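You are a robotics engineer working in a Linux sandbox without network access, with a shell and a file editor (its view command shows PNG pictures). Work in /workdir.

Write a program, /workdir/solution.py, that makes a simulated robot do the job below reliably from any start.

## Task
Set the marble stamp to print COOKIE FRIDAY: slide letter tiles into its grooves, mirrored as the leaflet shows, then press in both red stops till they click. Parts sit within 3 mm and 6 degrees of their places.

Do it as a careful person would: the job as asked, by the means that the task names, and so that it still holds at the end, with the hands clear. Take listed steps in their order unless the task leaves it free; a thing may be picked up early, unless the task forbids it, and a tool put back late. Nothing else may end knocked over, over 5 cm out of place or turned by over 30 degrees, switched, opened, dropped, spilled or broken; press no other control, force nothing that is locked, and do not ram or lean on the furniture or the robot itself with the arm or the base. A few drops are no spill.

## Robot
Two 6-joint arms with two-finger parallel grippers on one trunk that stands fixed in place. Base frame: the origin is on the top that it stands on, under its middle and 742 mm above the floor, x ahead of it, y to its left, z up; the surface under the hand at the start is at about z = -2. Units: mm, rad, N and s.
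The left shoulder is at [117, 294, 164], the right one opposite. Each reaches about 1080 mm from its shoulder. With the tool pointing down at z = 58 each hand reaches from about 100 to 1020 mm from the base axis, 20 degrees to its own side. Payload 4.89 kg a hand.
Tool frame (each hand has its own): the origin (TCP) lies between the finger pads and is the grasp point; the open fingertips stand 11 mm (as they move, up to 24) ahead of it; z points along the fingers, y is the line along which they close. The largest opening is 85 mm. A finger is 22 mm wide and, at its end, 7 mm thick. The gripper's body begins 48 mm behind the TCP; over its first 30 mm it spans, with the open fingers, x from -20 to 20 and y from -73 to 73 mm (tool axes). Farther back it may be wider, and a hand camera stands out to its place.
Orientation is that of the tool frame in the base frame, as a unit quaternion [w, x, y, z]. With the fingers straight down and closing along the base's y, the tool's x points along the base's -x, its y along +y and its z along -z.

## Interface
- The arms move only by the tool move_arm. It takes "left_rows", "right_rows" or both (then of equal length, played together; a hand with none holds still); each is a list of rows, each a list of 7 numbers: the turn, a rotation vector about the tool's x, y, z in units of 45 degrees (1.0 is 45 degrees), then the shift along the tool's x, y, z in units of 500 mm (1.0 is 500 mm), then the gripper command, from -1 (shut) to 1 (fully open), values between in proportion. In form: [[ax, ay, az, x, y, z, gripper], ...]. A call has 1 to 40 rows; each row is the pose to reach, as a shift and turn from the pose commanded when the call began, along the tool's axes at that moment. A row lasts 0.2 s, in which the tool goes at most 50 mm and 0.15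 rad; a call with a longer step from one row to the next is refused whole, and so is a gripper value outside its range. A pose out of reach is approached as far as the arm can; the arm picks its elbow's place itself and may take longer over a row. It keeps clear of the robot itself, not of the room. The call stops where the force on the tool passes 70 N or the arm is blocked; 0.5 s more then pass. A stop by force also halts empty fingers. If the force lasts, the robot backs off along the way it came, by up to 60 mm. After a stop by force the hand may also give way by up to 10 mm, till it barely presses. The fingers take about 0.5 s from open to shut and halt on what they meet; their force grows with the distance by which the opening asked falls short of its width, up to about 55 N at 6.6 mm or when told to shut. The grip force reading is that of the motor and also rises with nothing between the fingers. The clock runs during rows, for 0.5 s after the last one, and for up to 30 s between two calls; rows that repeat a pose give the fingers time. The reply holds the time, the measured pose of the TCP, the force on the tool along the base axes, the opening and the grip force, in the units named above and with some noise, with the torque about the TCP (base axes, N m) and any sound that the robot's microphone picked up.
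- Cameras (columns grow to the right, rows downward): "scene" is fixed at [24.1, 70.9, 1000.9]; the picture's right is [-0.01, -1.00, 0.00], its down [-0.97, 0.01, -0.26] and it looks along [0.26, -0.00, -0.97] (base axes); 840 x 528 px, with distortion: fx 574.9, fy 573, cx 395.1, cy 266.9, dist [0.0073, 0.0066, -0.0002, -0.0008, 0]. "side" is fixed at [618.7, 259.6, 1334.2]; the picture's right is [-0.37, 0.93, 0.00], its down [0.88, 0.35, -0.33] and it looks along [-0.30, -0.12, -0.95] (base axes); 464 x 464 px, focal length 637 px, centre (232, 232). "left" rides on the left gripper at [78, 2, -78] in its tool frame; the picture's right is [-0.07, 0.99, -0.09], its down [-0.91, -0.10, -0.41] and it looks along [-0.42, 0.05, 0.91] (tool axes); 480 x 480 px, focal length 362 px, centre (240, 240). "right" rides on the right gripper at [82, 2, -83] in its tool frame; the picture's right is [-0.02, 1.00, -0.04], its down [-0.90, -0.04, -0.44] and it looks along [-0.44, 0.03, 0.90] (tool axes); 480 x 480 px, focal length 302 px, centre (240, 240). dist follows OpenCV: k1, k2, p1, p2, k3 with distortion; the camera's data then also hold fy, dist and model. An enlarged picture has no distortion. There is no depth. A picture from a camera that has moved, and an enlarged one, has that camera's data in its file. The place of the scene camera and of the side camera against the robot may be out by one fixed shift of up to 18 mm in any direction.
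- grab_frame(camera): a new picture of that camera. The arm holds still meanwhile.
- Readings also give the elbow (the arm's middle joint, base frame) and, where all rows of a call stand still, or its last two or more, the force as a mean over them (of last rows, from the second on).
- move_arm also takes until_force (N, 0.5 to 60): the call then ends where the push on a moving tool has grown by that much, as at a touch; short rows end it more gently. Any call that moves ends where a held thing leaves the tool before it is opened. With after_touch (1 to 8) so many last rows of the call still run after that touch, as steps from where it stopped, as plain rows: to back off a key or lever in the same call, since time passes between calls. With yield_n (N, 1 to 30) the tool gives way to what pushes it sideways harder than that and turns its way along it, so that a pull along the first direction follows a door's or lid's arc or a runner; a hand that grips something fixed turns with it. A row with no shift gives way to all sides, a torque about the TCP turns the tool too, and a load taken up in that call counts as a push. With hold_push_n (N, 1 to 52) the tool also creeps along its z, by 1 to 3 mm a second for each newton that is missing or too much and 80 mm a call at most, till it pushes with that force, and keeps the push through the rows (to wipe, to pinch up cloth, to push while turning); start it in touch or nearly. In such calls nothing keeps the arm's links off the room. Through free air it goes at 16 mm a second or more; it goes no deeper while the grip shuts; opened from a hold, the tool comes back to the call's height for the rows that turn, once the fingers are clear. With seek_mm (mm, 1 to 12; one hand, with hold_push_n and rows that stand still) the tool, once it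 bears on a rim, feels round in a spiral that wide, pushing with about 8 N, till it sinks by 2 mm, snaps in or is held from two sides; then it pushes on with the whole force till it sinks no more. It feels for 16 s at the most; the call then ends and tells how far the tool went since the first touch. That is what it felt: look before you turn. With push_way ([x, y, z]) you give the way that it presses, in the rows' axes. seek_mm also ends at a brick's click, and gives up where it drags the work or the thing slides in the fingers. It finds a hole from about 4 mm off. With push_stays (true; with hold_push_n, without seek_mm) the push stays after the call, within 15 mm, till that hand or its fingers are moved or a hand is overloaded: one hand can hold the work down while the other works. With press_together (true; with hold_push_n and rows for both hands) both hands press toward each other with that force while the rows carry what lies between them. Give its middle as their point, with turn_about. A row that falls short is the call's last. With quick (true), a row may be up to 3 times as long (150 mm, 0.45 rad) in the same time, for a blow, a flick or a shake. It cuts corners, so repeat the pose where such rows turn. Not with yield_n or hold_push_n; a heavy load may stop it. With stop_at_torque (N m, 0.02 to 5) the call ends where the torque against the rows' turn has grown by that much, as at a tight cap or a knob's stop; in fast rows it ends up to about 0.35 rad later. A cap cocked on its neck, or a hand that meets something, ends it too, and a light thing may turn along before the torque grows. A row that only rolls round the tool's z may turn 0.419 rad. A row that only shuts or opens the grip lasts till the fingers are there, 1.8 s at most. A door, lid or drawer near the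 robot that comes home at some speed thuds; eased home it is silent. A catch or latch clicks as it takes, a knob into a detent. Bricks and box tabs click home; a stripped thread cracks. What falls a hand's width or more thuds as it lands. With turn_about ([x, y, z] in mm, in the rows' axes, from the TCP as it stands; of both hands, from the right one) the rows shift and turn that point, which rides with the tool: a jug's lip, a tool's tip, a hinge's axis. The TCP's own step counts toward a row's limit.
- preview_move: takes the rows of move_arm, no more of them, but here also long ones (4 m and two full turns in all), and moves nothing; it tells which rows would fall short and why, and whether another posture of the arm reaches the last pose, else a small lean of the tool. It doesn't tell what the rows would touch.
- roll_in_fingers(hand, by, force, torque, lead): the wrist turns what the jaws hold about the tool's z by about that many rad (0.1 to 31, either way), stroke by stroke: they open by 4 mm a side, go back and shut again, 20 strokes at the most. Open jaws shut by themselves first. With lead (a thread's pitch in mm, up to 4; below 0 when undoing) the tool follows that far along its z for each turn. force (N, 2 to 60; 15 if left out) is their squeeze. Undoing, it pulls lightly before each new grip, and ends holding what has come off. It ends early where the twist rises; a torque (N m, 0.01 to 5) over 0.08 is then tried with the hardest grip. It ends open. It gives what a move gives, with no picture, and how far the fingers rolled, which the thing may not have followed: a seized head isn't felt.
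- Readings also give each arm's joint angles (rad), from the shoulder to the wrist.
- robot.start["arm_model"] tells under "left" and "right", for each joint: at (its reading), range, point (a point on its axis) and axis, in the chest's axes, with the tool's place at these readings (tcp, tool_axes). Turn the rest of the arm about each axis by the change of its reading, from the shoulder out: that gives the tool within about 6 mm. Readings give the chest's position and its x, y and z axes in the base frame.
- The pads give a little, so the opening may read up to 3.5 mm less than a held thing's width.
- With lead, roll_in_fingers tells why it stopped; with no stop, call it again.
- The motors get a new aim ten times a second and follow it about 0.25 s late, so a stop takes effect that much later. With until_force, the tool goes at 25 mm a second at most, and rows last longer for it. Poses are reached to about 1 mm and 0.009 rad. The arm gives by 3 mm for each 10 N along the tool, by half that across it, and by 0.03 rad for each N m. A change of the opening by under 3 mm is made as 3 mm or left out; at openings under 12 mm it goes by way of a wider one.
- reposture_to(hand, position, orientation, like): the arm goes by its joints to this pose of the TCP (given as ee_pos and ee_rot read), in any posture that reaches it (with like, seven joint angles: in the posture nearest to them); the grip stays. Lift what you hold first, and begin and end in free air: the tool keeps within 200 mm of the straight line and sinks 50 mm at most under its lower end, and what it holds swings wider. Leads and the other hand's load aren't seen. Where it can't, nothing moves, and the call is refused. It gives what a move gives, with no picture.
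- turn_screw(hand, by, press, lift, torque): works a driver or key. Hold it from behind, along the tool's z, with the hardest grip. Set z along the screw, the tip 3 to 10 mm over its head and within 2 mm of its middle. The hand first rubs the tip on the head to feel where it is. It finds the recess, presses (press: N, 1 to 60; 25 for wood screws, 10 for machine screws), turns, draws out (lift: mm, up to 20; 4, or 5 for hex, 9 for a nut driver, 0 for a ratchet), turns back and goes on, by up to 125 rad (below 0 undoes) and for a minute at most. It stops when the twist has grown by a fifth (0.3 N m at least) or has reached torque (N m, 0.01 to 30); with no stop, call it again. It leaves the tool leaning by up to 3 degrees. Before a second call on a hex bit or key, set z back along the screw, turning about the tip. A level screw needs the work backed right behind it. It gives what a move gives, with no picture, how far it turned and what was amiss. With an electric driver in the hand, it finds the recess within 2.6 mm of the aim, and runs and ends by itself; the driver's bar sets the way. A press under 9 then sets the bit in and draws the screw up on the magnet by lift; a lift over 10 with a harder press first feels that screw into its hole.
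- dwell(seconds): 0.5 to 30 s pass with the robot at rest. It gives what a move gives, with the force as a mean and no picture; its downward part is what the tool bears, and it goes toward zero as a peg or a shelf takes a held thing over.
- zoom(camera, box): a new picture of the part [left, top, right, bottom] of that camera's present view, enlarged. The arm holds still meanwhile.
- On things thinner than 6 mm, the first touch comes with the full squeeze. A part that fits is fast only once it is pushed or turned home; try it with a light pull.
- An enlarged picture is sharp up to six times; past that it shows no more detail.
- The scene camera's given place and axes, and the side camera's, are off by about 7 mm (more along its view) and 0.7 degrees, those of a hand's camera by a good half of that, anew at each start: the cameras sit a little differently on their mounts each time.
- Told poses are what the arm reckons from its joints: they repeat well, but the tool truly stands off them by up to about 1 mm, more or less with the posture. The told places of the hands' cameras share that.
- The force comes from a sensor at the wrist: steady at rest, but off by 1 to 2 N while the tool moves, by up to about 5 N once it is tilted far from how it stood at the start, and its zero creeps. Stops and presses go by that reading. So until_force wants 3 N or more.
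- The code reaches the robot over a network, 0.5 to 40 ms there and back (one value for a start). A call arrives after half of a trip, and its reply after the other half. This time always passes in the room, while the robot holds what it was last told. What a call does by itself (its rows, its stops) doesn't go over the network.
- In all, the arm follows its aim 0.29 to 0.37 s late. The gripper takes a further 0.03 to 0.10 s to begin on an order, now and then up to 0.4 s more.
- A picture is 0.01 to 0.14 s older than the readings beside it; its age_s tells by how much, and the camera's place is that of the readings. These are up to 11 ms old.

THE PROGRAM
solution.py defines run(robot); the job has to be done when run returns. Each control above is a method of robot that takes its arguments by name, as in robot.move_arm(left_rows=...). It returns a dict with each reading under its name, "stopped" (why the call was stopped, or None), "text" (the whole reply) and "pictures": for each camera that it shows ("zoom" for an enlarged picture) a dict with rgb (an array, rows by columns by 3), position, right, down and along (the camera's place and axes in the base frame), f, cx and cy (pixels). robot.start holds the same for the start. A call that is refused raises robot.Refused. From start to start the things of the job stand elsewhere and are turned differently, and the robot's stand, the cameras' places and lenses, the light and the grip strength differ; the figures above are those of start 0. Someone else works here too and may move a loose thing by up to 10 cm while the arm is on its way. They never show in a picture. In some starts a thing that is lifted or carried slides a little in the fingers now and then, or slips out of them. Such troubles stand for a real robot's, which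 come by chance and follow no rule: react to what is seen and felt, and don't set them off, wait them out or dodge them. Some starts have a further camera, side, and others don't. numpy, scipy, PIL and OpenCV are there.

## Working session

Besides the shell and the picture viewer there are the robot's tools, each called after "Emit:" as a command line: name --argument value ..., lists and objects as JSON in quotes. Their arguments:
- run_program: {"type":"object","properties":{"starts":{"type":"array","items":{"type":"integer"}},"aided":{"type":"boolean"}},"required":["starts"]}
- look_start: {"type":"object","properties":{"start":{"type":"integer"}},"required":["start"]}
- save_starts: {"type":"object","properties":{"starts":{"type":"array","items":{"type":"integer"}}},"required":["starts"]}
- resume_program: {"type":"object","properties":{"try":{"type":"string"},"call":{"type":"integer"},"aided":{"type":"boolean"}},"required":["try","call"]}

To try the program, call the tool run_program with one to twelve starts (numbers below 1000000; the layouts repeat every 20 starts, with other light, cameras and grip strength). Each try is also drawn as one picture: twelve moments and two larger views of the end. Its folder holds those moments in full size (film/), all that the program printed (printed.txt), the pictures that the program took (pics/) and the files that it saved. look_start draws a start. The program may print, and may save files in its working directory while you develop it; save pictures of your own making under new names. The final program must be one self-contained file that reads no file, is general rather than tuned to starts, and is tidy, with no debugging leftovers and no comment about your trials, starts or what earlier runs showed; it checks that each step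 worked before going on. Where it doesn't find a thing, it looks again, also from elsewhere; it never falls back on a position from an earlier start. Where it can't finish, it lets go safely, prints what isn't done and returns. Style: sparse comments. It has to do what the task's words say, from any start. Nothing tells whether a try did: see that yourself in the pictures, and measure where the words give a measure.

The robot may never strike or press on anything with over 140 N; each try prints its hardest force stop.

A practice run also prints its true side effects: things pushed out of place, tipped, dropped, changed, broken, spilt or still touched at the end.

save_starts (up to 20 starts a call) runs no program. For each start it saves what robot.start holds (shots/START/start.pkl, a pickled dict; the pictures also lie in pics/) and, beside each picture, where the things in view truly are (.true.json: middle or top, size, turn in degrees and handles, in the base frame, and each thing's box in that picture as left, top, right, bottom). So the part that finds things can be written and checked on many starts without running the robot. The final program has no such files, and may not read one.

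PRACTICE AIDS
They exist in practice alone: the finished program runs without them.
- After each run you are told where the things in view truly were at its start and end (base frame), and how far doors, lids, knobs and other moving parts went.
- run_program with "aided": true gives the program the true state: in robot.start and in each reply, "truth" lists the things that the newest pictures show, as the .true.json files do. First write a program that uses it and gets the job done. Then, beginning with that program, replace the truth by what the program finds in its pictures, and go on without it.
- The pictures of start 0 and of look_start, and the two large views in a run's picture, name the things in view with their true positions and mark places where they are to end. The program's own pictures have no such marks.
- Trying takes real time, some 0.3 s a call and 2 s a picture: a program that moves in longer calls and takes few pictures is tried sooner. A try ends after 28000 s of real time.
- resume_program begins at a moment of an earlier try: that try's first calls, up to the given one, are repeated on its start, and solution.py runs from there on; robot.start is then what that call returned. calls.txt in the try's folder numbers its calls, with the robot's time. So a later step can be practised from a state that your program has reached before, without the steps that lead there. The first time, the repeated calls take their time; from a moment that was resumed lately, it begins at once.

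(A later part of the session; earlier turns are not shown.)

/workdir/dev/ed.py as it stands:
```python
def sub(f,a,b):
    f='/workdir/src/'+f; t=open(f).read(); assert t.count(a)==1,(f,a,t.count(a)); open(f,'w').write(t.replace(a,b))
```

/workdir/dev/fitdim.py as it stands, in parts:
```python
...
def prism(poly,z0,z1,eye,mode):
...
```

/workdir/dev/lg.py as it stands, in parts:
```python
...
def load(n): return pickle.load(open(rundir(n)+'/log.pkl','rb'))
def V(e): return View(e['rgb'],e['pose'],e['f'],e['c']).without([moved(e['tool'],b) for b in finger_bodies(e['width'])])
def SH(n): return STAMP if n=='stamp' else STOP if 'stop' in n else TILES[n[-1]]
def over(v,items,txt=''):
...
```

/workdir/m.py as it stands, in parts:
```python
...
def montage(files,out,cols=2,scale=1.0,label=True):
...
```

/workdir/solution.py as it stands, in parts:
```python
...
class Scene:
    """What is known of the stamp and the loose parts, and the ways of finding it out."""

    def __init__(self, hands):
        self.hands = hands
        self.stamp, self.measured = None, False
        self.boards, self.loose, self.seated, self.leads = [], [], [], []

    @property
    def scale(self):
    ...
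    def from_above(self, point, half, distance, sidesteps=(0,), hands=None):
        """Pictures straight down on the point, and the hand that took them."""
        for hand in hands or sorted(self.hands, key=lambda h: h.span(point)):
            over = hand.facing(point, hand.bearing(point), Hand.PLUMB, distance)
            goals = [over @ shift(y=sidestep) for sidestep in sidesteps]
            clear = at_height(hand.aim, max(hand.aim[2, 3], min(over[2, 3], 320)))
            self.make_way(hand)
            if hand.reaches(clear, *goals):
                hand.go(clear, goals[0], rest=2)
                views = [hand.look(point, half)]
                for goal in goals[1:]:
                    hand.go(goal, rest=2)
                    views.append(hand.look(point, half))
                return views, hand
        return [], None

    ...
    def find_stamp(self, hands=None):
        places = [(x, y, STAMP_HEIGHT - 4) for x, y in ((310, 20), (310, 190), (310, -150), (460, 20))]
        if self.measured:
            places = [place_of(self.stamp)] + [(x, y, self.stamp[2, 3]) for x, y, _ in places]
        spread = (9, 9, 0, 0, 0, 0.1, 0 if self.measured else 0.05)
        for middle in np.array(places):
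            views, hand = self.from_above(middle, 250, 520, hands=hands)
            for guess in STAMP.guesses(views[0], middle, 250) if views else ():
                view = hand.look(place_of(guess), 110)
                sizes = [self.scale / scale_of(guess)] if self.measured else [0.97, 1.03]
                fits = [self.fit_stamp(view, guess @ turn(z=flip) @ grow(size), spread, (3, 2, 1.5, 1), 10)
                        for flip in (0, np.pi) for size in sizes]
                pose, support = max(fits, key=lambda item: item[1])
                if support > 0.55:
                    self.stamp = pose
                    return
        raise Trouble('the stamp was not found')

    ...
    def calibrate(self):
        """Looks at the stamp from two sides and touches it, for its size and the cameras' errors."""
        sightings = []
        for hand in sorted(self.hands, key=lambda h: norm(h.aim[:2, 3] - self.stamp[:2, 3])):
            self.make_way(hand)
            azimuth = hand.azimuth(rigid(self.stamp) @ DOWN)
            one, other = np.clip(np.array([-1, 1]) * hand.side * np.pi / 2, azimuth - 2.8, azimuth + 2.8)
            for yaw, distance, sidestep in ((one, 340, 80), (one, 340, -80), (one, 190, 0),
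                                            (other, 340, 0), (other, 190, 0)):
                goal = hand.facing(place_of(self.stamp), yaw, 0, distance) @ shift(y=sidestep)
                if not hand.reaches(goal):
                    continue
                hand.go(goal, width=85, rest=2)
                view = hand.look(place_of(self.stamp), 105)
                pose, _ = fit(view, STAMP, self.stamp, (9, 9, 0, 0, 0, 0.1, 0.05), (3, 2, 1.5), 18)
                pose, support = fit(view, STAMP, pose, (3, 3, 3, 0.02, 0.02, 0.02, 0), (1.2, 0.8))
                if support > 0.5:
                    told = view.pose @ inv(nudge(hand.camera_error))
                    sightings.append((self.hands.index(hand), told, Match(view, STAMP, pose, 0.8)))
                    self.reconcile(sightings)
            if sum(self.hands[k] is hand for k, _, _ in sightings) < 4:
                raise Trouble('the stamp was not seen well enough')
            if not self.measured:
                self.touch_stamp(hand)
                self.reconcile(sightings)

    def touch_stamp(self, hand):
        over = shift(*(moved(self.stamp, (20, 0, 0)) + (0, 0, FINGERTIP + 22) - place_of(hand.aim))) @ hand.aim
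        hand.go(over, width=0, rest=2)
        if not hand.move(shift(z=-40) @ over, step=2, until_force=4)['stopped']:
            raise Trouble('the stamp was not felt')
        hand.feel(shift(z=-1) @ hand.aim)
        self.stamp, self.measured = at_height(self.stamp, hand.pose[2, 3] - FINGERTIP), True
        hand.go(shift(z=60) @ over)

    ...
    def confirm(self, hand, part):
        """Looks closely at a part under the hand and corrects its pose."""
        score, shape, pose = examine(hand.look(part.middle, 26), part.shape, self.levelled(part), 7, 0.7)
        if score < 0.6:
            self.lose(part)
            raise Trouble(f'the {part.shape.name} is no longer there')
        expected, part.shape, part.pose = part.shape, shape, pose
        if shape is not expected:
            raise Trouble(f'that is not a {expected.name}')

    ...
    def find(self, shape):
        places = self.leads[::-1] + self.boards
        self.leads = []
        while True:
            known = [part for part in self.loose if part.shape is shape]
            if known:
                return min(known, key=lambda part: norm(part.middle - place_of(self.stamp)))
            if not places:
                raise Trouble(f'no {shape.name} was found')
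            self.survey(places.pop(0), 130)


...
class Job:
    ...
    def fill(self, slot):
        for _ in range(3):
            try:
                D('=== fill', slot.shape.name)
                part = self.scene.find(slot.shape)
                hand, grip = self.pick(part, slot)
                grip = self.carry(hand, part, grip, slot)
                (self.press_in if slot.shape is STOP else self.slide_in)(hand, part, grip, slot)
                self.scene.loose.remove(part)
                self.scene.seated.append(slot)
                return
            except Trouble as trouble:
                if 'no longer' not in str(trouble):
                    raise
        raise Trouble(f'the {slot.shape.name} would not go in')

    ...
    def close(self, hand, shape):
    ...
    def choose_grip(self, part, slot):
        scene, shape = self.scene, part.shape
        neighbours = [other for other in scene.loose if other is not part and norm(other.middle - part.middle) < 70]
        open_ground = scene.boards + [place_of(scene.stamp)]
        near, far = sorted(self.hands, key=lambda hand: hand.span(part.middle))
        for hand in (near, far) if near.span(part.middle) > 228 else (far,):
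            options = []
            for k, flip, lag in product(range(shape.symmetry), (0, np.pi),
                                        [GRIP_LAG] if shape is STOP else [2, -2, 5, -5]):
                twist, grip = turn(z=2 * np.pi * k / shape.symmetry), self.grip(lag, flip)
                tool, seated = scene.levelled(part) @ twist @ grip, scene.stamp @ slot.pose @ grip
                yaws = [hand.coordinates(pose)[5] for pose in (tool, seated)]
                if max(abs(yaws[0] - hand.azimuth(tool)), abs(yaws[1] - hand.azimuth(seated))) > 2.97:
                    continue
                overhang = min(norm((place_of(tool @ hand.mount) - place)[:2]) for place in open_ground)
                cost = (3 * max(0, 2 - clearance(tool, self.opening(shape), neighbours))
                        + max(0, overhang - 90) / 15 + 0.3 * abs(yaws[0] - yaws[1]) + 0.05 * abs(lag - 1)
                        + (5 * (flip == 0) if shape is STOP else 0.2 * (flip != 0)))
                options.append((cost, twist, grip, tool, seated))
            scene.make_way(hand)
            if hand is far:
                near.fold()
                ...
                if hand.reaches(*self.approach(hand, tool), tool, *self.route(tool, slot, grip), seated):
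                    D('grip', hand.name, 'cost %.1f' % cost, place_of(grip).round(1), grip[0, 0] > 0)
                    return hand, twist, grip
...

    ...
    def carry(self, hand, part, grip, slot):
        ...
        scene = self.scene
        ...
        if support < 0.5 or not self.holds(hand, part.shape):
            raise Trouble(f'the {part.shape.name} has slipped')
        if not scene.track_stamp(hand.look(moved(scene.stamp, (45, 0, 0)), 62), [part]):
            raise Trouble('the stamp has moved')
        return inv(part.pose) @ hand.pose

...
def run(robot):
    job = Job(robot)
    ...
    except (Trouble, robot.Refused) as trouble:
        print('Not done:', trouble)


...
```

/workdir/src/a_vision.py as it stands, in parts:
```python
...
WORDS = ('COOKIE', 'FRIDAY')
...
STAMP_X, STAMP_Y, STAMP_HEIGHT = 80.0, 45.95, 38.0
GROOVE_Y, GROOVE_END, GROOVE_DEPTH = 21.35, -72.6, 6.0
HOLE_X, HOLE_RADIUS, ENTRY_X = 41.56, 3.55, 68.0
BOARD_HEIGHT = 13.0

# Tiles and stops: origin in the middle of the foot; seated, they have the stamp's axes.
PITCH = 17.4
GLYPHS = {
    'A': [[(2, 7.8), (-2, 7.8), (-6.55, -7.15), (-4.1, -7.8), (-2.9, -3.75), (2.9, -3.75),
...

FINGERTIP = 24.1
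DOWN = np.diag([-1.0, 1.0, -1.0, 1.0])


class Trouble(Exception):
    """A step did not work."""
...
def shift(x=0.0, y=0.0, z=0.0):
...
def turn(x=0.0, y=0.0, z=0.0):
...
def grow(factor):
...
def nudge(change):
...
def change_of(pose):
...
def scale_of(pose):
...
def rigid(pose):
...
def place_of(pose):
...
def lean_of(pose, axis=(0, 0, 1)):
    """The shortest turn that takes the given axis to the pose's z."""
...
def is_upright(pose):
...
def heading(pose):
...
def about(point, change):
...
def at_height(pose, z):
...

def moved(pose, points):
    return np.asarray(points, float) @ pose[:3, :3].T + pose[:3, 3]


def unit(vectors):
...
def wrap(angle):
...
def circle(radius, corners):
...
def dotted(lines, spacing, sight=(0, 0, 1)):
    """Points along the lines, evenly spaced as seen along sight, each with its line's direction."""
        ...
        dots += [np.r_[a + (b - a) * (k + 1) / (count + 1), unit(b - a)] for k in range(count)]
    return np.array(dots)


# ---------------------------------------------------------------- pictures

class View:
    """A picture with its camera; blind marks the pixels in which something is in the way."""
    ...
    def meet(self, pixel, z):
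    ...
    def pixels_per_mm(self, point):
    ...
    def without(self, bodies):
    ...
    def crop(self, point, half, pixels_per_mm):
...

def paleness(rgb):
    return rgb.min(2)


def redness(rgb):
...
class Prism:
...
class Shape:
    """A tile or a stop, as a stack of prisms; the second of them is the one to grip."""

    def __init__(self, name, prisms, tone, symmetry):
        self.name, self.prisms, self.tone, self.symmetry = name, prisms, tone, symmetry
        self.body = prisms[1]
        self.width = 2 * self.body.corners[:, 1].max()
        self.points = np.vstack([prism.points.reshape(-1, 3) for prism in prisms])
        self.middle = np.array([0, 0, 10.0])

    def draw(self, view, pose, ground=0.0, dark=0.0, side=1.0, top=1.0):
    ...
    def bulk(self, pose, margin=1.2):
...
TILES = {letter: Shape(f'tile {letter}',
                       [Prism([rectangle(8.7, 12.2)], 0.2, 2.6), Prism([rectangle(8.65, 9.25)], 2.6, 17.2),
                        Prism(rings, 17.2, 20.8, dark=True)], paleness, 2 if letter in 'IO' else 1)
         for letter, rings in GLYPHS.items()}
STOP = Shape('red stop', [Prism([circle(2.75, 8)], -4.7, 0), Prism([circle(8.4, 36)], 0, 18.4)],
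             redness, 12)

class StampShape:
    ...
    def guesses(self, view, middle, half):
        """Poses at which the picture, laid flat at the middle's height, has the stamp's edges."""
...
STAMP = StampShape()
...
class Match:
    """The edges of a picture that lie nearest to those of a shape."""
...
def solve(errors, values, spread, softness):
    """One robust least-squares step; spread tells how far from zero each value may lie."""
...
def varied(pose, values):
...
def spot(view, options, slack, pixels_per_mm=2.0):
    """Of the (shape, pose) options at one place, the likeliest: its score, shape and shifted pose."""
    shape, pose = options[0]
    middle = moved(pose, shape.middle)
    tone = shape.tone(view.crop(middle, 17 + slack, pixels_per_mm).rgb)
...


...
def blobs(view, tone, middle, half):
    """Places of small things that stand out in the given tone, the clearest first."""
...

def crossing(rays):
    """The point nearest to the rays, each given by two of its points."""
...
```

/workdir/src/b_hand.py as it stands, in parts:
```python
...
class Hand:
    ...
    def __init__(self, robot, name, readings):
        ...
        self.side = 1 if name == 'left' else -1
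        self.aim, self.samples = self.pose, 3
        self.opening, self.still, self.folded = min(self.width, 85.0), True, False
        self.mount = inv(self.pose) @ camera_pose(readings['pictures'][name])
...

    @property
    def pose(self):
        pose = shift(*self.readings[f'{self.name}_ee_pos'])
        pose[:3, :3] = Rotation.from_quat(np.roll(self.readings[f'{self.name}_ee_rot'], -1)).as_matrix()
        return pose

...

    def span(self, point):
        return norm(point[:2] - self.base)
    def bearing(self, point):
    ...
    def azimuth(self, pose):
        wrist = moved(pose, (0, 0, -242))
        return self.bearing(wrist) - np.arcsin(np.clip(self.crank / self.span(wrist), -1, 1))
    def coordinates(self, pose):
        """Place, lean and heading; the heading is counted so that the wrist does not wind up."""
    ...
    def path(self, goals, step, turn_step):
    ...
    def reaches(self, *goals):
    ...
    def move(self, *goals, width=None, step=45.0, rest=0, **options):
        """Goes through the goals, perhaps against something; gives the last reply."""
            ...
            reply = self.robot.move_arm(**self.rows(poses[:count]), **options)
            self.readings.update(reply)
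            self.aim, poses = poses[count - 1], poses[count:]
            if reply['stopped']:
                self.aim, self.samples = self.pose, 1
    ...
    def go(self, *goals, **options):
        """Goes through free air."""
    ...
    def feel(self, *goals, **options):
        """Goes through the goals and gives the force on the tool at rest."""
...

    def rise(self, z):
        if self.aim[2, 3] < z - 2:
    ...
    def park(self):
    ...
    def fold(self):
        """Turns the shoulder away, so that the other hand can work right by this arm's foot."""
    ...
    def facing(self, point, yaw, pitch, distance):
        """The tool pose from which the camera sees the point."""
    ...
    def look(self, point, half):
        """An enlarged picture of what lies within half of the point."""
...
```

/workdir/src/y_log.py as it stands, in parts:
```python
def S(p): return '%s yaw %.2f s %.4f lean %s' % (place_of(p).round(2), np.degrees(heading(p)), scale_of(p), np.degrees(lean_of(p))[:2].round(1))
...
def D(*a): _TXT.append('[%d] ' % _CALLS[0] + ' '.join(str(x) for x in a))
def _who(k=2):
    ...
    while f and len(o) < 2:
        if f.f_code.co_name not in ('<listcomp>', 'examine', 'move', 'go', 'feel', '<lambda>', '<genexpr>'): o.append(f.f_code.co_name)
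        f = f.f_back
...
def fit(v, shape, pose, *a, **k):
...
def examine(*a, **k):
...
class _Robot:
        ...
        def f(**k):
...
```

View /workdir/v/a.png

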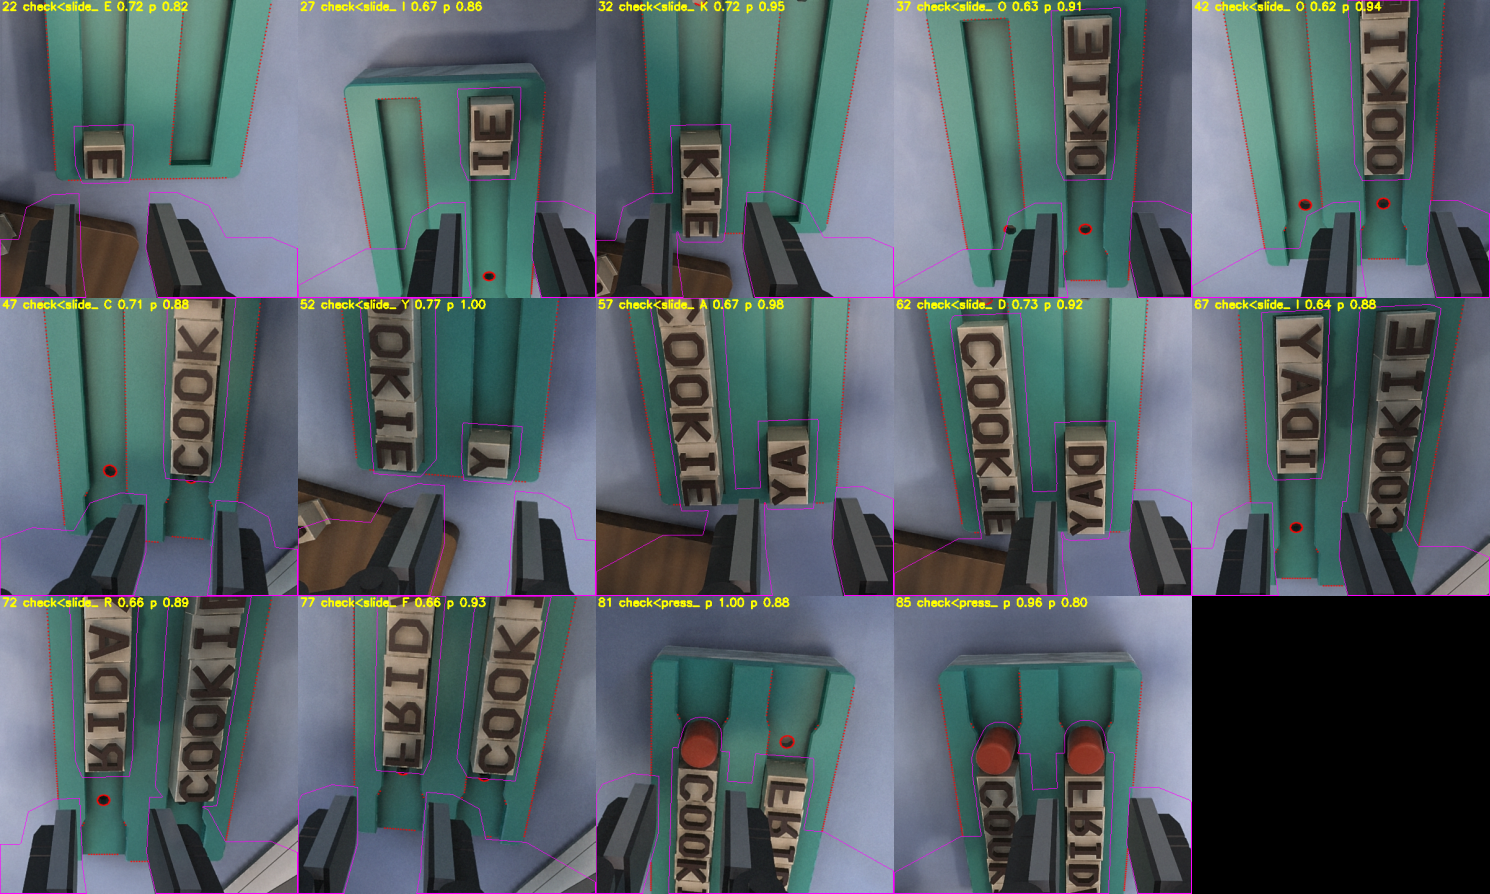

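```bash
cd /workdir && grep -E "^\[(12[6-9]|13[0-3])\]" runs/014_start0/trace.txt | grep -v "fit " | cut -c1-150; tail -6 runs/014_start8/trace.txt | cut -c1-200; OMP_NUM_THREADS=1 python3 - <<'E'
import sys; sys.argv=['x']; sys.path.insert(0,'dev')
from lg import *
L=load('14/0')
i=[k for k,e in enumerate(L) if e['call']==129][0]
print(L[i]['truth'])
ims=[over(V(e),[(SH(f['name']),f['pose']) for f in e['fits']],str(e['call'])) for e in L[i:i+2]]
ims.append(cv2.resize(cv2.imread(sorted(glob.glob('runs/014_start8/film/*'))[-3]),(764,480)))
print(sorted(glob.glob('runs/014_start8/film/*'))[-4:])
cv2.imwrite('v/a.png',np.hstack(ims))
E
```

```text
[126] grip right cost 0.7 [ 2.1  0.  34.1] True
[128] mv r pick<fill t 184.6 [224.5 277.9  71. ] e [-0.22  0.59  0.23] [0. 4. 2.] F [0.7, -0.4, -0.1] M [0.07, 0.1, -0.01] w 23.2  
[129] exam confirm<pick tile T 0.25 [217.43 284.83  10.47] yaw -90.15 s 0.9571 lean [0. 0.]
[129] TROUBLE confirm<pick the tile O is no longer there
[129] === fill tile O
[131] mv r park<make_way t 191.5 [ 444.9 -286.   470. ] e [0.1  0.67 0.1 ] [-2.  2.  0.] F [0.0, 0.2, -0.4] M [-0.03, 0.0, -0.01] w 23.2  
[132] mv l park<make_way t 194.7 [444.9 285.9 470. ] e [-0.1  -0.06  0.7 ] [4. 4. 2.] F [-0.9, 0.1, 0.1] M [-0.03, -0.15, -0.02] w 23.5  
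[133] grip left cost 0.5 [ 2.1  0.  34.1] False
[299] fit 73 confirm<pick tile F sup 1.00 d [1.09 0.06 1.83] [0.  0.  0.4] -> [254.6 305.5   9.1] -166.4
[299] exam confirm<pick tile F 0.90 [254.61 305.52   9.08] yaw -166.35 s 1.0514 lean [0. 0.]
[300] mv r pick<fill t 471.3 [252.7 305.1  41.7] e [-0.1  -0.18  0.28] [ 0. -4. -2.] F [0.2, -0.2, 0.4] M [0.04, 0.02, 0.02] w 25.2  
[301] mv r close<pick t 473.2 [252.7 305.1  41.7] e [-0.   -0.16  0.28] [ 0. -4. -2.] F [0.2, -0.3, 0.8] M [0.03, 0.02, 0.01] w 19.2  
[302] mv r carry<fill t 476.2 [326.1 -42.   79.4] e [-171.76   27.09  -10.38] [  -1.    3. 1717.] F [-0.4, 0.3, 0.3] M [-0.03, -0.04, 0.01] w 12.4 stopped in row 11 (right hand): the held thing left t
[302] TROUBLE carry<fill the right hand did not get there (stopped in row 11 (right hand): the held thing left the tool; the commanded pose is now the measured one)
[{'name': 'letter e tile', 'centre': [365.0, 115.0, 38.0], 'size': [17.0, 23.0, 20.0], 'yaw': -95.0, 'tilt': 0, 'foot_top_z': [28.0, 48.0]}, {'name': 'letter i tile', 'centre': [364.0, 99.0, 38.0], 'size': [17.0, 23.0, 20.0], 'yaw': 85.0, 'tilt': 0, 'foot_top_z': [28.0, 48.0]}, {'name': 'letter k tile', 'centre': [362.0, 82.0, 38.0], 'size': [17.0, 23.0, 20.0], 'yaw': -95.0, 'tilt': 0, 'foot_top_z': [28.0, 48.0]}, {'name': 'letter o tile', 'centre': [292.0, 324.0, 21.0], 'size': [17.0, 23.0, 20.0], 'yaw': -6.0, 'tilt': 0, 'foot_top_z': [11.0, 31.0]}, {'name': 'letter o tile', 'centre': [295.0, 256.0, 21.0], 'size': [17.0, 23.0, 20.0], 'yaw': 174.0, 'tilt': 0, 'foot_top_z': [11.0, 31.0]}, {'name': 'letter c tile', 'centre': [280.0, -274.0, 21.0], 'size': [17.0, 23.0, 20.0], 'yaw': 71.0, 'tilt': 0, 'foot_top_z': [11.0, 31.0]}, {'name': 'letter y tile', 'centre': [308.0, -139.0, 21.0], 'size': [17.0, 23.0, 20.0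], 'yaw': -47.0, 'tilt': 0, 'foot_top_z': [11.0, 31.0]}, {'name': 'letter a tile', 'centre': [266.0, -146.0, 21.0], 'size': [17.0, 23.0, 20.0], 'yaw': 105.0, 'tilt': 0, 'foot_top_z': [11.0, 31.0]}, {'name': 'letter d tile', 'centre': [366.0, 335.0, 21.0], 'size': [17.0, 23.0, 20.0], 'yaw': 178.0, 'tilt': 0, 'foot_top_z': [11.0, 31.0]}, {'name': 'letter i tile', 'centre': [216.0, -272.0, 21.0], 'size': [17.0, 23.0, 20.0], 'yaw': 104.0, 'tilt': 0, 'foot_top_z': [11.0, 31.0]}, {'name': 'letter r tile', 'centre': [291.0, 368.0, 21.0], 'size': [17.0, 23.0, 20.0], 'yaw': -44.0, 'tilt': 0, 'foot_top_z': [11.0, 31.0]}, {'name': 'letter f tile', 'centre': [244.0, -216.0, 21.0], 'size': [17.0, 23.0, 20.0], 'yaw': -131.0, 'tilt': 0, 'foot_top_z': [11.0, 31.0]}, {'name': 'red stop', 'centre': [241.0, 318.0, 18.0], 'size': [16.0, 16.0, 23.0], 'yaw': -83.0, 'tilt': 0, 'foot_top_z': [7.0, 29.0]}, {'name': 'red stop', 'centre': [189.0, -195.0, 18.0], 'size': [16.0, 16.0, 23.0], 'yaw': -103.0, 'tilt': 0, 'foot_top_z': [7.0, 29.0]}, {'name': 'first letter board', 'centre': [294.0, 308.0, 5.0], 'size': [177.0, 177.0, 13.0], 'yaw': -101.0, 'tilt': 0, 'foot_top_z': [-2.0, 11.0]}, {'name': 'letter t tile', 'centre': [337.0, 245.0, 21.0], 'size': [17.0, 23.0, 20.0], 'yaw': -101.0, 'tilt': 0, 'foot_top_z': [11.0, 31.0]}]
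['runs/014_start8/film/08_275s.png', 'runs/014_start8/film/09_342s.png', 'runs/014_start8/film/10_404s.png', 'runs/014_start8/film/11_476s.png']
```

View /workdir/v/a.png

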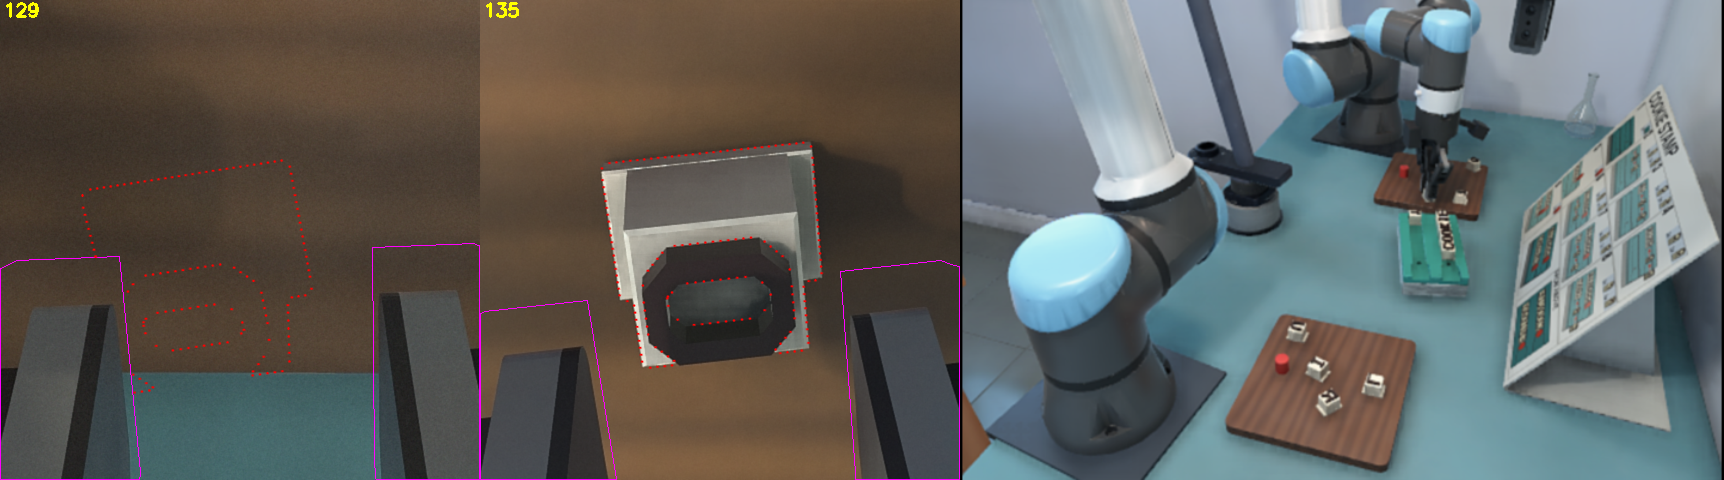

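```bash
cd /workdir && python3 - <<'E'
import json,glob,numpy as np
for n in sorted(int(p.split('/')[1]) for p in glob.glob('shots/*')):
    T={}
    for f in glob.glob(f'shots/{n}/pics/*.true.json'):
        d=json.load(open(f))
        for t in (d if isinstance(d,list) else d.get('things',[])): T[t['name']+str(t.get('centre'))]=t
    g=lambda k:[t for t in T.values() if k in t['name']]
    st=g('marble'); b=g('board'); ti=g(' tile')
    print(n,[(t['size'],t['foot_top_z']) for t in st],[(t['size'],t['foot_top_z']) for t in b],ti[0]['size'] if ti else '',ti[0]['foot_top_z'] if ti else '')
E
for s in 0 3 13 8; do grep recon runs/014_start$s/trace.txt | tail -1 | cut -c1-70; grep "exam confirm" runs/014_start$s/trace.txt | sed 's/.*\[\(.*\)\] yaw.*/\1/' | awk '{printf "%s ",$3}'; echo; done
```

```text
0 [([153.0, 88.0, 36.0], [-2.0, 34.0])] [] [17.0, 23.0, 20.0] [11.0, 31.0]
1 [([155.0, 89.0, 36.0], [-4.0, 32.0])] [] [17.0, 23.0, 20.0] [9.0, 29.0]
2 [] [] [17.0, 23.0, 20.0] [9.0, 29.0]
3 [] [] [18.0, 25.0, 21.0] [9.0, 31.0]
4 [] [] [17.0, 23.0, 20.0] [11.0, 32.0]
5 [] [] [17.0, 23.0, 20.0] [4.0, 24.0]
6 [] [] [17.0, 24.0, 21.0] [13.0, 34.0]
7 [] [] [18.0, 25.0, 21.0] [13.0, 34.0]
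8 [] [] [18.0, 26.0, 22.0] [9.0, 31.0]
9 [] [] [17.0, 23.0, 20.0] [7.0, 27.0]
10 [] [] [18.0, 25.0, 22.0] [13.0, 35.0]
11 [] [] [17.0, 23.0, 20.0] [5.0, 25.0]
12 [] [] [17.0, 23.0, 20.0] [10.0, 30.0]
13 [([166.0, 96.0, 39.0], [-5.0, 34.0])] [] [18.0, 25.0, 22.0] [9.0, 31.0]
14 [] [] [17.0, 23.0, 20.0] [5.0, 25.0]
16 [] [] [17.0, 23.0, 20.0] [9.0, 29.0]
17 [] [] [18.0, 25.0, 21.0] [7.0, 29.0]
18 [] [] [19.0, 26.0, 22.0] [13.0, 35.0]
19 [] [] [17.0, 24.0, 21.0] [5.0, 26.0]
20 [([153.0, 88.0, 36.0], [-2.0, 34.0])] [] [17.0, 23.0, 20.0] [11.0, 31.0]
23 [] [] [18.0, 25.0, 21.0] [9.0, 31.0]
31 [] [] [17.0, 23.0, 20.0] [5.0, 25.0]
33 [([166.0, 96.0, 39.0], [-5.0, 34.0])] [] [18.0, 25.0, 22.0] [9.0, 31.0]
35 [] [] [17.0, 23.0, 20.0] [11.0, 31.0]
53 [([166.0, 96.0, 39.0], [-5.0, 34.0])] [] [18.0, 25.0, 22.0] [9.0, 31.0]
[44] recon [340.24  56.41  33.8 ] yaw -94.93 s 0.9571 lean [0. 0.] [[1
11.64 11.48 11.7 10.47 11.73 11.85 11.41 11.64 11.53 11.76 11.61 11.69 11.74 10.74 10.34 
[44] recon [284.74  52.08  33.5 ] yaw -64.69 s 1.0269 lean [0. 0.] [[-
8.7 8.73 8.27 8.89 8.52 9.05 9.14 8.77 8.79 8.49 8.62 8.97 8.01 7.61 
[46] recon [316.4  160.78  34.1 ] yaw -82.21 s 1.0393 lean [0. 0.] [[-
9.66 9.57 9.71 9.84 9.88 9.84 
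[44] recon [325.74  12.64  34.2 ] yaw -68.35 s 1.0514 lean [0. 0.] [[-
9.19 9.13 9.04 9.44 9.29 9.47 9.28 9.29 9.51 9.06 9.42 9.08 
```

```bash
cd /workdir && ls shots/0/pics | head -8; python3 - <<'E'
import cv2,glob
from m import montage
ims=[]
for n in [*range(15),35,16,17,18,19,20,23,31,33,53]:
    im=cv2.imread(glob.glob(f'shots/{n}/pics/*scene.png')[0]); cv2.putText(im,str(n),(5,50),0,1.8,(0,255,255),4); ims.append(im)
montage(ims,'v/a.png',5,.42)
E
```

```text
000_left.json
000_left.png
000_left.true.json
000_right.json
000_right.png
000_right.true.json
000_scene.json
000_scene.png
```

View /workdir/v/a.png

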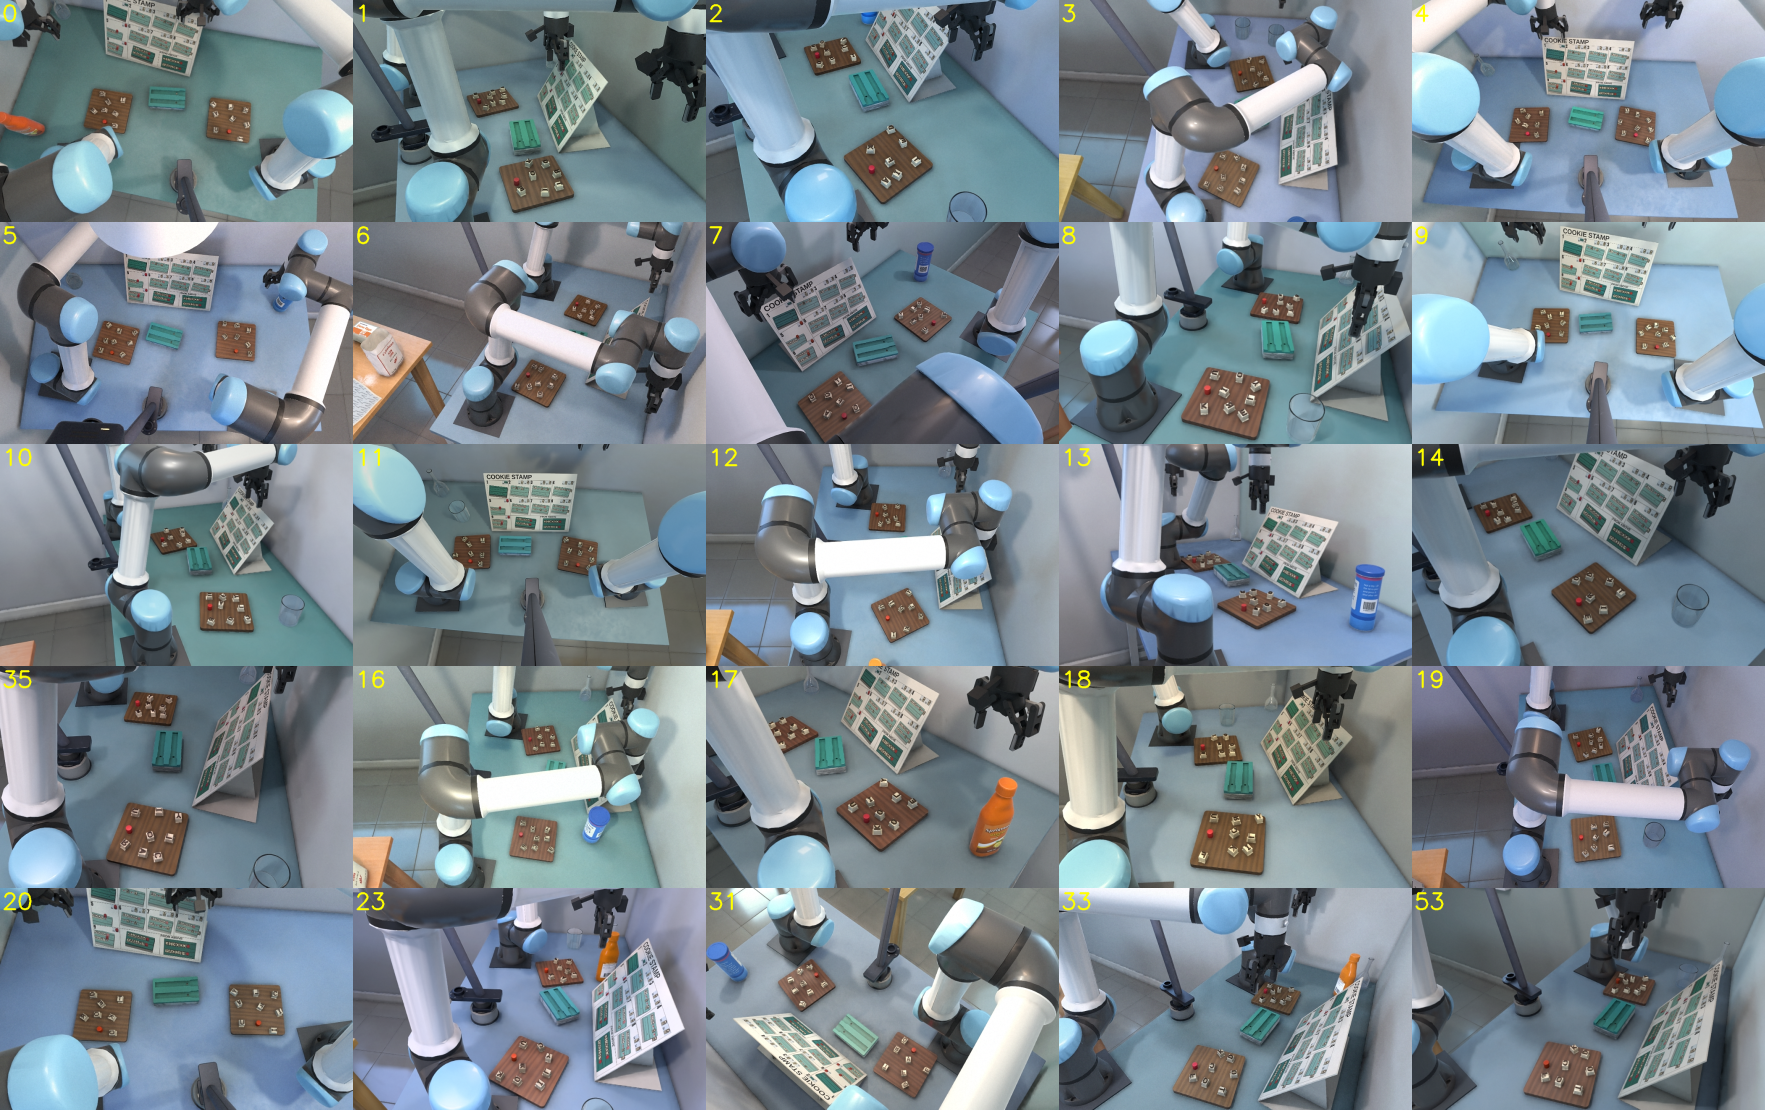

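```bash
cd /workdir && cp -r src src_v1 && PYTHONPATH=dev python3 - <<'E'
from ed import sub
sub('a_vision.py','BOARD_HEIGHT = 13.0','BOARD_HEIGHT = 14.2')
sub('a_vision.py','PITCH = 17.4\n','PITCH, STOP_HEIGHT = 17.4, 19.0\nMIDDLE = np.array([0, 0, 10.0])\n')
sub('a_vision.py','''def paleness(rgb):
    return rgb.min(2)
''','''def paleness(rgb):
    red = rgb[..., 0]
    return np.minimum(rgb.min(2), np.maximum(2 * red - rgb.max(2), 0.4 * red))
''')
sub('a_vision.py','''    """A tile or a stop, as a stack of prisms; the second of them is the one to grip."""

    def __init__(self, name, prisms, tone, symmetry):
        self.name, self.prisms, self.tone, self.symmetry = name, prisms, tone, symmetry
        self.body = prisms[1]
        self.width = 2 * self.body.corners[:, 1].max()
        self.points = np.vstack([prism.points.reshape(-1, 3) for prism in prisms])
        self.middle = np.array([0, 0, 10.0])
''','''    """A tile or a stop, as a stack of prisms; tumbles are the other ways in which it can lie."""

    def __init__(self, name, prisms, tone, symmetry, tumbles):
        self.name, self.prisms, self.tone = name, prisms, tone
        self.symmetry, self.tumbles = symmetry, tumbles
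        self.points = np.vstack([prism.points.reshape(-1, 3) for prism in prisms])
        self.skin = np.vstack([self.points, *[rim_of(level, 2) for p in prisms[:2] for level in p.points]])
''')
sub('a_vision.py','''    return np.array(dots)
''','''    return np.array(dots)


def rim_of(corners, spacing):
    return np.vstack([corners, dotted(list(zip(corners, np.roll(corners, 1, 0))), spacing)[:, :3]])
''')
t=open('src/a_vision.py').read().replace('self.middle','MIDDLE').replace('shape.middle','MIDDLE'); open('src/a_vision.py','w').write(t)
sub('a_vision.py','''Prism(rings, 17.2, 20.8, dark=True)], paleness, 2 if letter in 'IO' else 1)
''','''Prism(rings, 17.2, 20.8, dark=True)], paleness, 2 if letter in 'IO' else 1,
                       [turn(y=np.pi / 2), turn(x=1.77), turn(x=np.pi)])
''')
sub('a_vision.py','''             redness, 12)''','''             redness, 12, [turn(y=np.pi / 2), turn(y=0.69)])''')
sub('b_hand.py','''    def span(self, point):''','''    @property
    def holding(self):
        return self.opening < 10 and self.width > 12

    def span(self, point):''')
sub('b_hand.py','''            self.readings.update(reply)
''','''            self.readings.update(reply)
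            self.clicks += any(word in str(reply.get('heard')) for word in ('snap', 'click'))
''')
sub('b_hand.py','''        self.aim, self.samples = self.pose, 3
''','''        self.aim, self.samples, self.clicks = self.pose, 3, 0
''')
sub('b_hand.py','''    def rise(self, z):''','''    def close(self):
        self.move(width=8, rest=1)
        if not self.holding:
            raise Trouble(f'the {self.name} hand closed on nothing')

    def release(self):
        self.move(width=self.width + 7, rest=1)

    def rise(self, z):''')
E
cat > src/c_scene.py <<'E'


# ---------------------------------------------------------------- the scene

@dataclass(eq=False)
class Part:
    shape: Shape
    pose: np.ndarray
    askew: bool = False

    @property
    def middle(self):
        return moved(self.pose, MIDDLE)


def lying_at(shape, tumble, place, scale):
    yaws = np.arange(0, 360 / shape.symmetry if is_upright(tumble) else 360, 15)
    return [(shape, shift(*place) @ turn(z=yaw) @ tumble @ grow(scale) @ shift(*-MIDDLE))
            for yaw in np.radians(yaws)]


def identify(views, options):
    """The likeliest of the options, placed by all the views, and its score."""
    score, shape, pose = spot(views[0], options, 7, 1.5)
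    if score < 0.55:
        return 0.0, None
    scores, shapes, poses = zip(*[examine(view, shape, pose, 12) for view in views])
    best = np.argmax(scores)
    middles = [moved(pose, MIDDLE) for pose in poses]
    middle = crossing([(view.eye, middle) for view, middle in zip(views, middles)])
    return np.mean(scores), Part(shapes[best], shift(*(middle - middles[best])) @ poses[best])


def underside(shape, pose):
    return moved(pose, shape.points)[:, 2].min()


class Scene:
    """What is known of the stamp and the loose parts, and the ways of finding it out."""

    def __init__(self, hands):
        self.hands = hands
        self.stamp, self.measured = None, False
        self.boards, self.loose, self.seated = [], [], []

    @property
    def scale(self):
        return scale_of(self.stamp)

    @property
    def table(self):
        return moved(self.stamp, (0, 0, -STAMP_HEIGHT))[2]

    @property
    def board_top(self):
        return self.table + BOARD_HEIGHT * self.scale

    def over_stamp(self, point):
        return (abs(moved(inv(self.stamp), point)[:2]) < (STAMP_X + 5, STAMP_Y + 5)).all()

    def covers(self, stamp):
        return [slot.shape.bulk(stamp @ slot.pose) for slot in self.seated]

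    def obstacles(self, part):
        """Points on the things that the gripper has to miss while it handles the part."""
        top = list(product(np.linspace(-STAMP_X, STAMP_X, 27), np.linspace(-STAMP_Y, STAMP_Y, 16), [0]))
        trunk = [(x, y, z) for x, y in circle(75, 40) for z in (20, 60, 100)]
        return np.vstack([moved(self.stamp, top), trunk, *[rim_of(board, 6) for board in self.boards],
                          *[moved(other.pose, other.shape.skin) for other in self.loose if other is not part],
                          *[moved(self.stamp @ slot.pose, slot.shape.skin) for slot in self.seated]])

    def make_way(self, hand):
        for other in self.hands:
            if other is not hand and not other.folded:
                other.park()
        if hand.folded:
            hand.park()

    def from_above(self, point, half, distance, sidesteps=(0,), far_hand_first=False):
        """Pictures straight down on the point, and the hand that took them."""
        for hand in sorted(self.hands, key=lambda h: h.span(point), reverse=far_hand_first):
            over = hand.facing(point, hand.bearing(point), Hand.PLUMB, distance)
            goals = [over @ shift(y=sidestep) for sidestep in sidesteps]
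            self.make_way(hand)
            clear = at_height(hand.aim, max(hand.aim[2, 3], min(over[2, 3], 320)))
            if hand.reaches(clear, *goals):
                hand.go(clear, goals[0], width=85, rest=2)
                views = [hand.look(point, half)]
                for goal in goals[1:]:
                    hand.go(goal, rest=2)
                    views.append(hand.look(point, half))
                return views, hand
        return [], None

    def find_stamp(self):
        places = [(x, y, STAMP_HEIGHT - 4) for x, y in ((310, 20), (310, 190), (310, -150), (460, 20))]
        if self.measured:
            places = [place_of(self.stamp)] + [(x, y, self.stamp[2, 3]) for x, y, _ in places]
        spread = (9, 9, 0, 0, 0, 0.1, 0 if self.measured else 0.05)
        for middle in np.array(places):
            views, hand = self.from_above(middle, 250, 520)
            if views and self.measured and self.track_stamp(hand.look(place_of(self.stamp), 110)):
                return
            for guess in STAMP.guesses(views[0], middle, 250) if views else ():
                view = hand.look(place_of(guess), 110)
                sizes = [self.scale / scale_of(guess)] if self.measured else [0.97, 1.03]
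                starts = [guess @ turn(z=flip) @ grow(size) for flip in (0, np.pi) for size in sizes]
                fits = [fit(view.without(self.covers(start)), STAMP, start, spread, (3, 2, 1.5, 1), 10)
                        for start in starts]
                pose, support = max(fits, key=lambda item: item[1])
                if support > 0.55:
                    self.stamp = pose
                    return
        raise Trouble('the stamp was not found')

    def track_stamp(self, view, *parts):
        view = view.without(self.covers(self.stamp) + [part.shape.bulk(part.pose) for part in parts])
        pose, support = fit(view, STAMP, self.stamp, (3, 3, 0, 0, 0, 0.02, 0), (1.5, 1, 0.7), 8)
        if support > 0.5:
            self.stamp = pose
        return support > 0.5

    def calibrate(self):
        """Looks at the stamp from two sides and touches it, for its size and the cameras' errors."""
        self.measured = False
        self.find_stamp()
        sightings = []
        for hand in sorted(self.hands, key=lambda h: norm(h.aim[:2, 3] - self.stamp[:2, 3])):
            self.make_way(hand)
            azimuth = hand.azimuth(rigid(self.stamp) @ DOWN)
            one, other = np.clip(np.array([-1, 1]) * hand.side * np.pi / 2, azimuth - 2.8, azimuth + 2.8)
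            for yaw, distance, sidestep in ((one, 340, 80), (one, 340, -80), (one, 190, 0),
                                            (other, 340, 0), (other, 190, 0)):
                goal = hand.facing(place_of(self.stamp), yaw, 0, distance) @ shift(y=sidestep)
                if not hand.reaches(goal):
                    continue
                hand.go(goal, width=85, rest=2)
                view = hand.look(place_of(self.stamp), 105)
                pose, _ = fit(view, STAMP, self.stamp, (9, 9, 0, 0, 0, 0.1, 0.05), (3, 2, 1.5), 18)
                pose, support = fit(view, STAMP, pose, (3, 3, 3, 0.02, 0.02, 0.02, 0), (1.2, 0.8))
                if support < 0.5:
                    continue
                told = view.pose @ inv(nudge(hand.camera_error))
                sightings.append((self.hands.index(hand), told, Match(view, STAMP, pose, 0.8)))
                self.reconcile(sightings)
                if distance < 200 and not self.measured:
                    self.touch_stamp(hand)
                    self.reconcile(sightings)
            if sum(self.hands[k] is hand for k, _, _ in sightings) < 4:
                raise Trouble('the stamp was not seen well enough')

    def touch_stamp(self, hand):
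        over = placed(hand.aim, moved(self.stamp, (20, 0, 0)) + (0, 0, FINGERTIP + 22))
        hand.go(over, width=0, rest=2)
        if not hand.move(shift(z=-40) @ over, step=2, until_force=4)['stopped']:
            raise Trouble('the stamp was not felt')
        hand.feel(shift(z=-1) @ hand.aim)
        self.stamp, self.measured = at_height(self.stamp, hand.pose[2, 3] - FINGERTIP), True
        hand.go(shift(z=60) @ over)

    def reconcile(self, sightings):
        start = self.stamp

        def errors(values):
            cameras, wobbles = values[7:19].reshape(2, 6), values[19:].reshape(-1, 6)
            return [match.errors(match.view.pose @ inv(told @ nudge(cameras[k] + wobble)) @ varied(start, values))
                    for (k, told, match), wobble in zip(sightings, wobbles)]

        spread = np.r_[20, 20, 0 if self.measured else 6, 0, 0, 0.2, 0.1,
                       np.tile(np.repeat([4, 0.007], 3), 2),
                       np.tile(np.repeat([0.3, 0.001], 3), len(sightings))]
        values = np.zeros(len(spread))
        values[7:19] = np.concatenate([hand.camera_error for hand in self.hands])
        for softness in (10, 1, 0.3, 0.2):
            values = solve(lambda v: np.concatenate(errors(v)), values, spread, softness)
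        values[19:] = 0
        D('recon', S(varied(start, values)), (values[7:19].reshape(2, 6) * [1, 1, 1, 1e3, 1e3, 1e3]).round(1).tolist(), 'worst %.2f' % max(np.percentile(abs(misses), 90) for misses in errors(values)))
        if max(np.percentile(abs(misses), 90) for misses in errors(values)) > 2.5:
            raise Trouble('the views of the stamp disagree')
        self.stamp = varied(start, values)
        for hand, error in zip(self.hands, values[7:19].reshape(2, 6)):
            hand.camera_error = error

    def find_boards(self):
        for side in (-1, 1):
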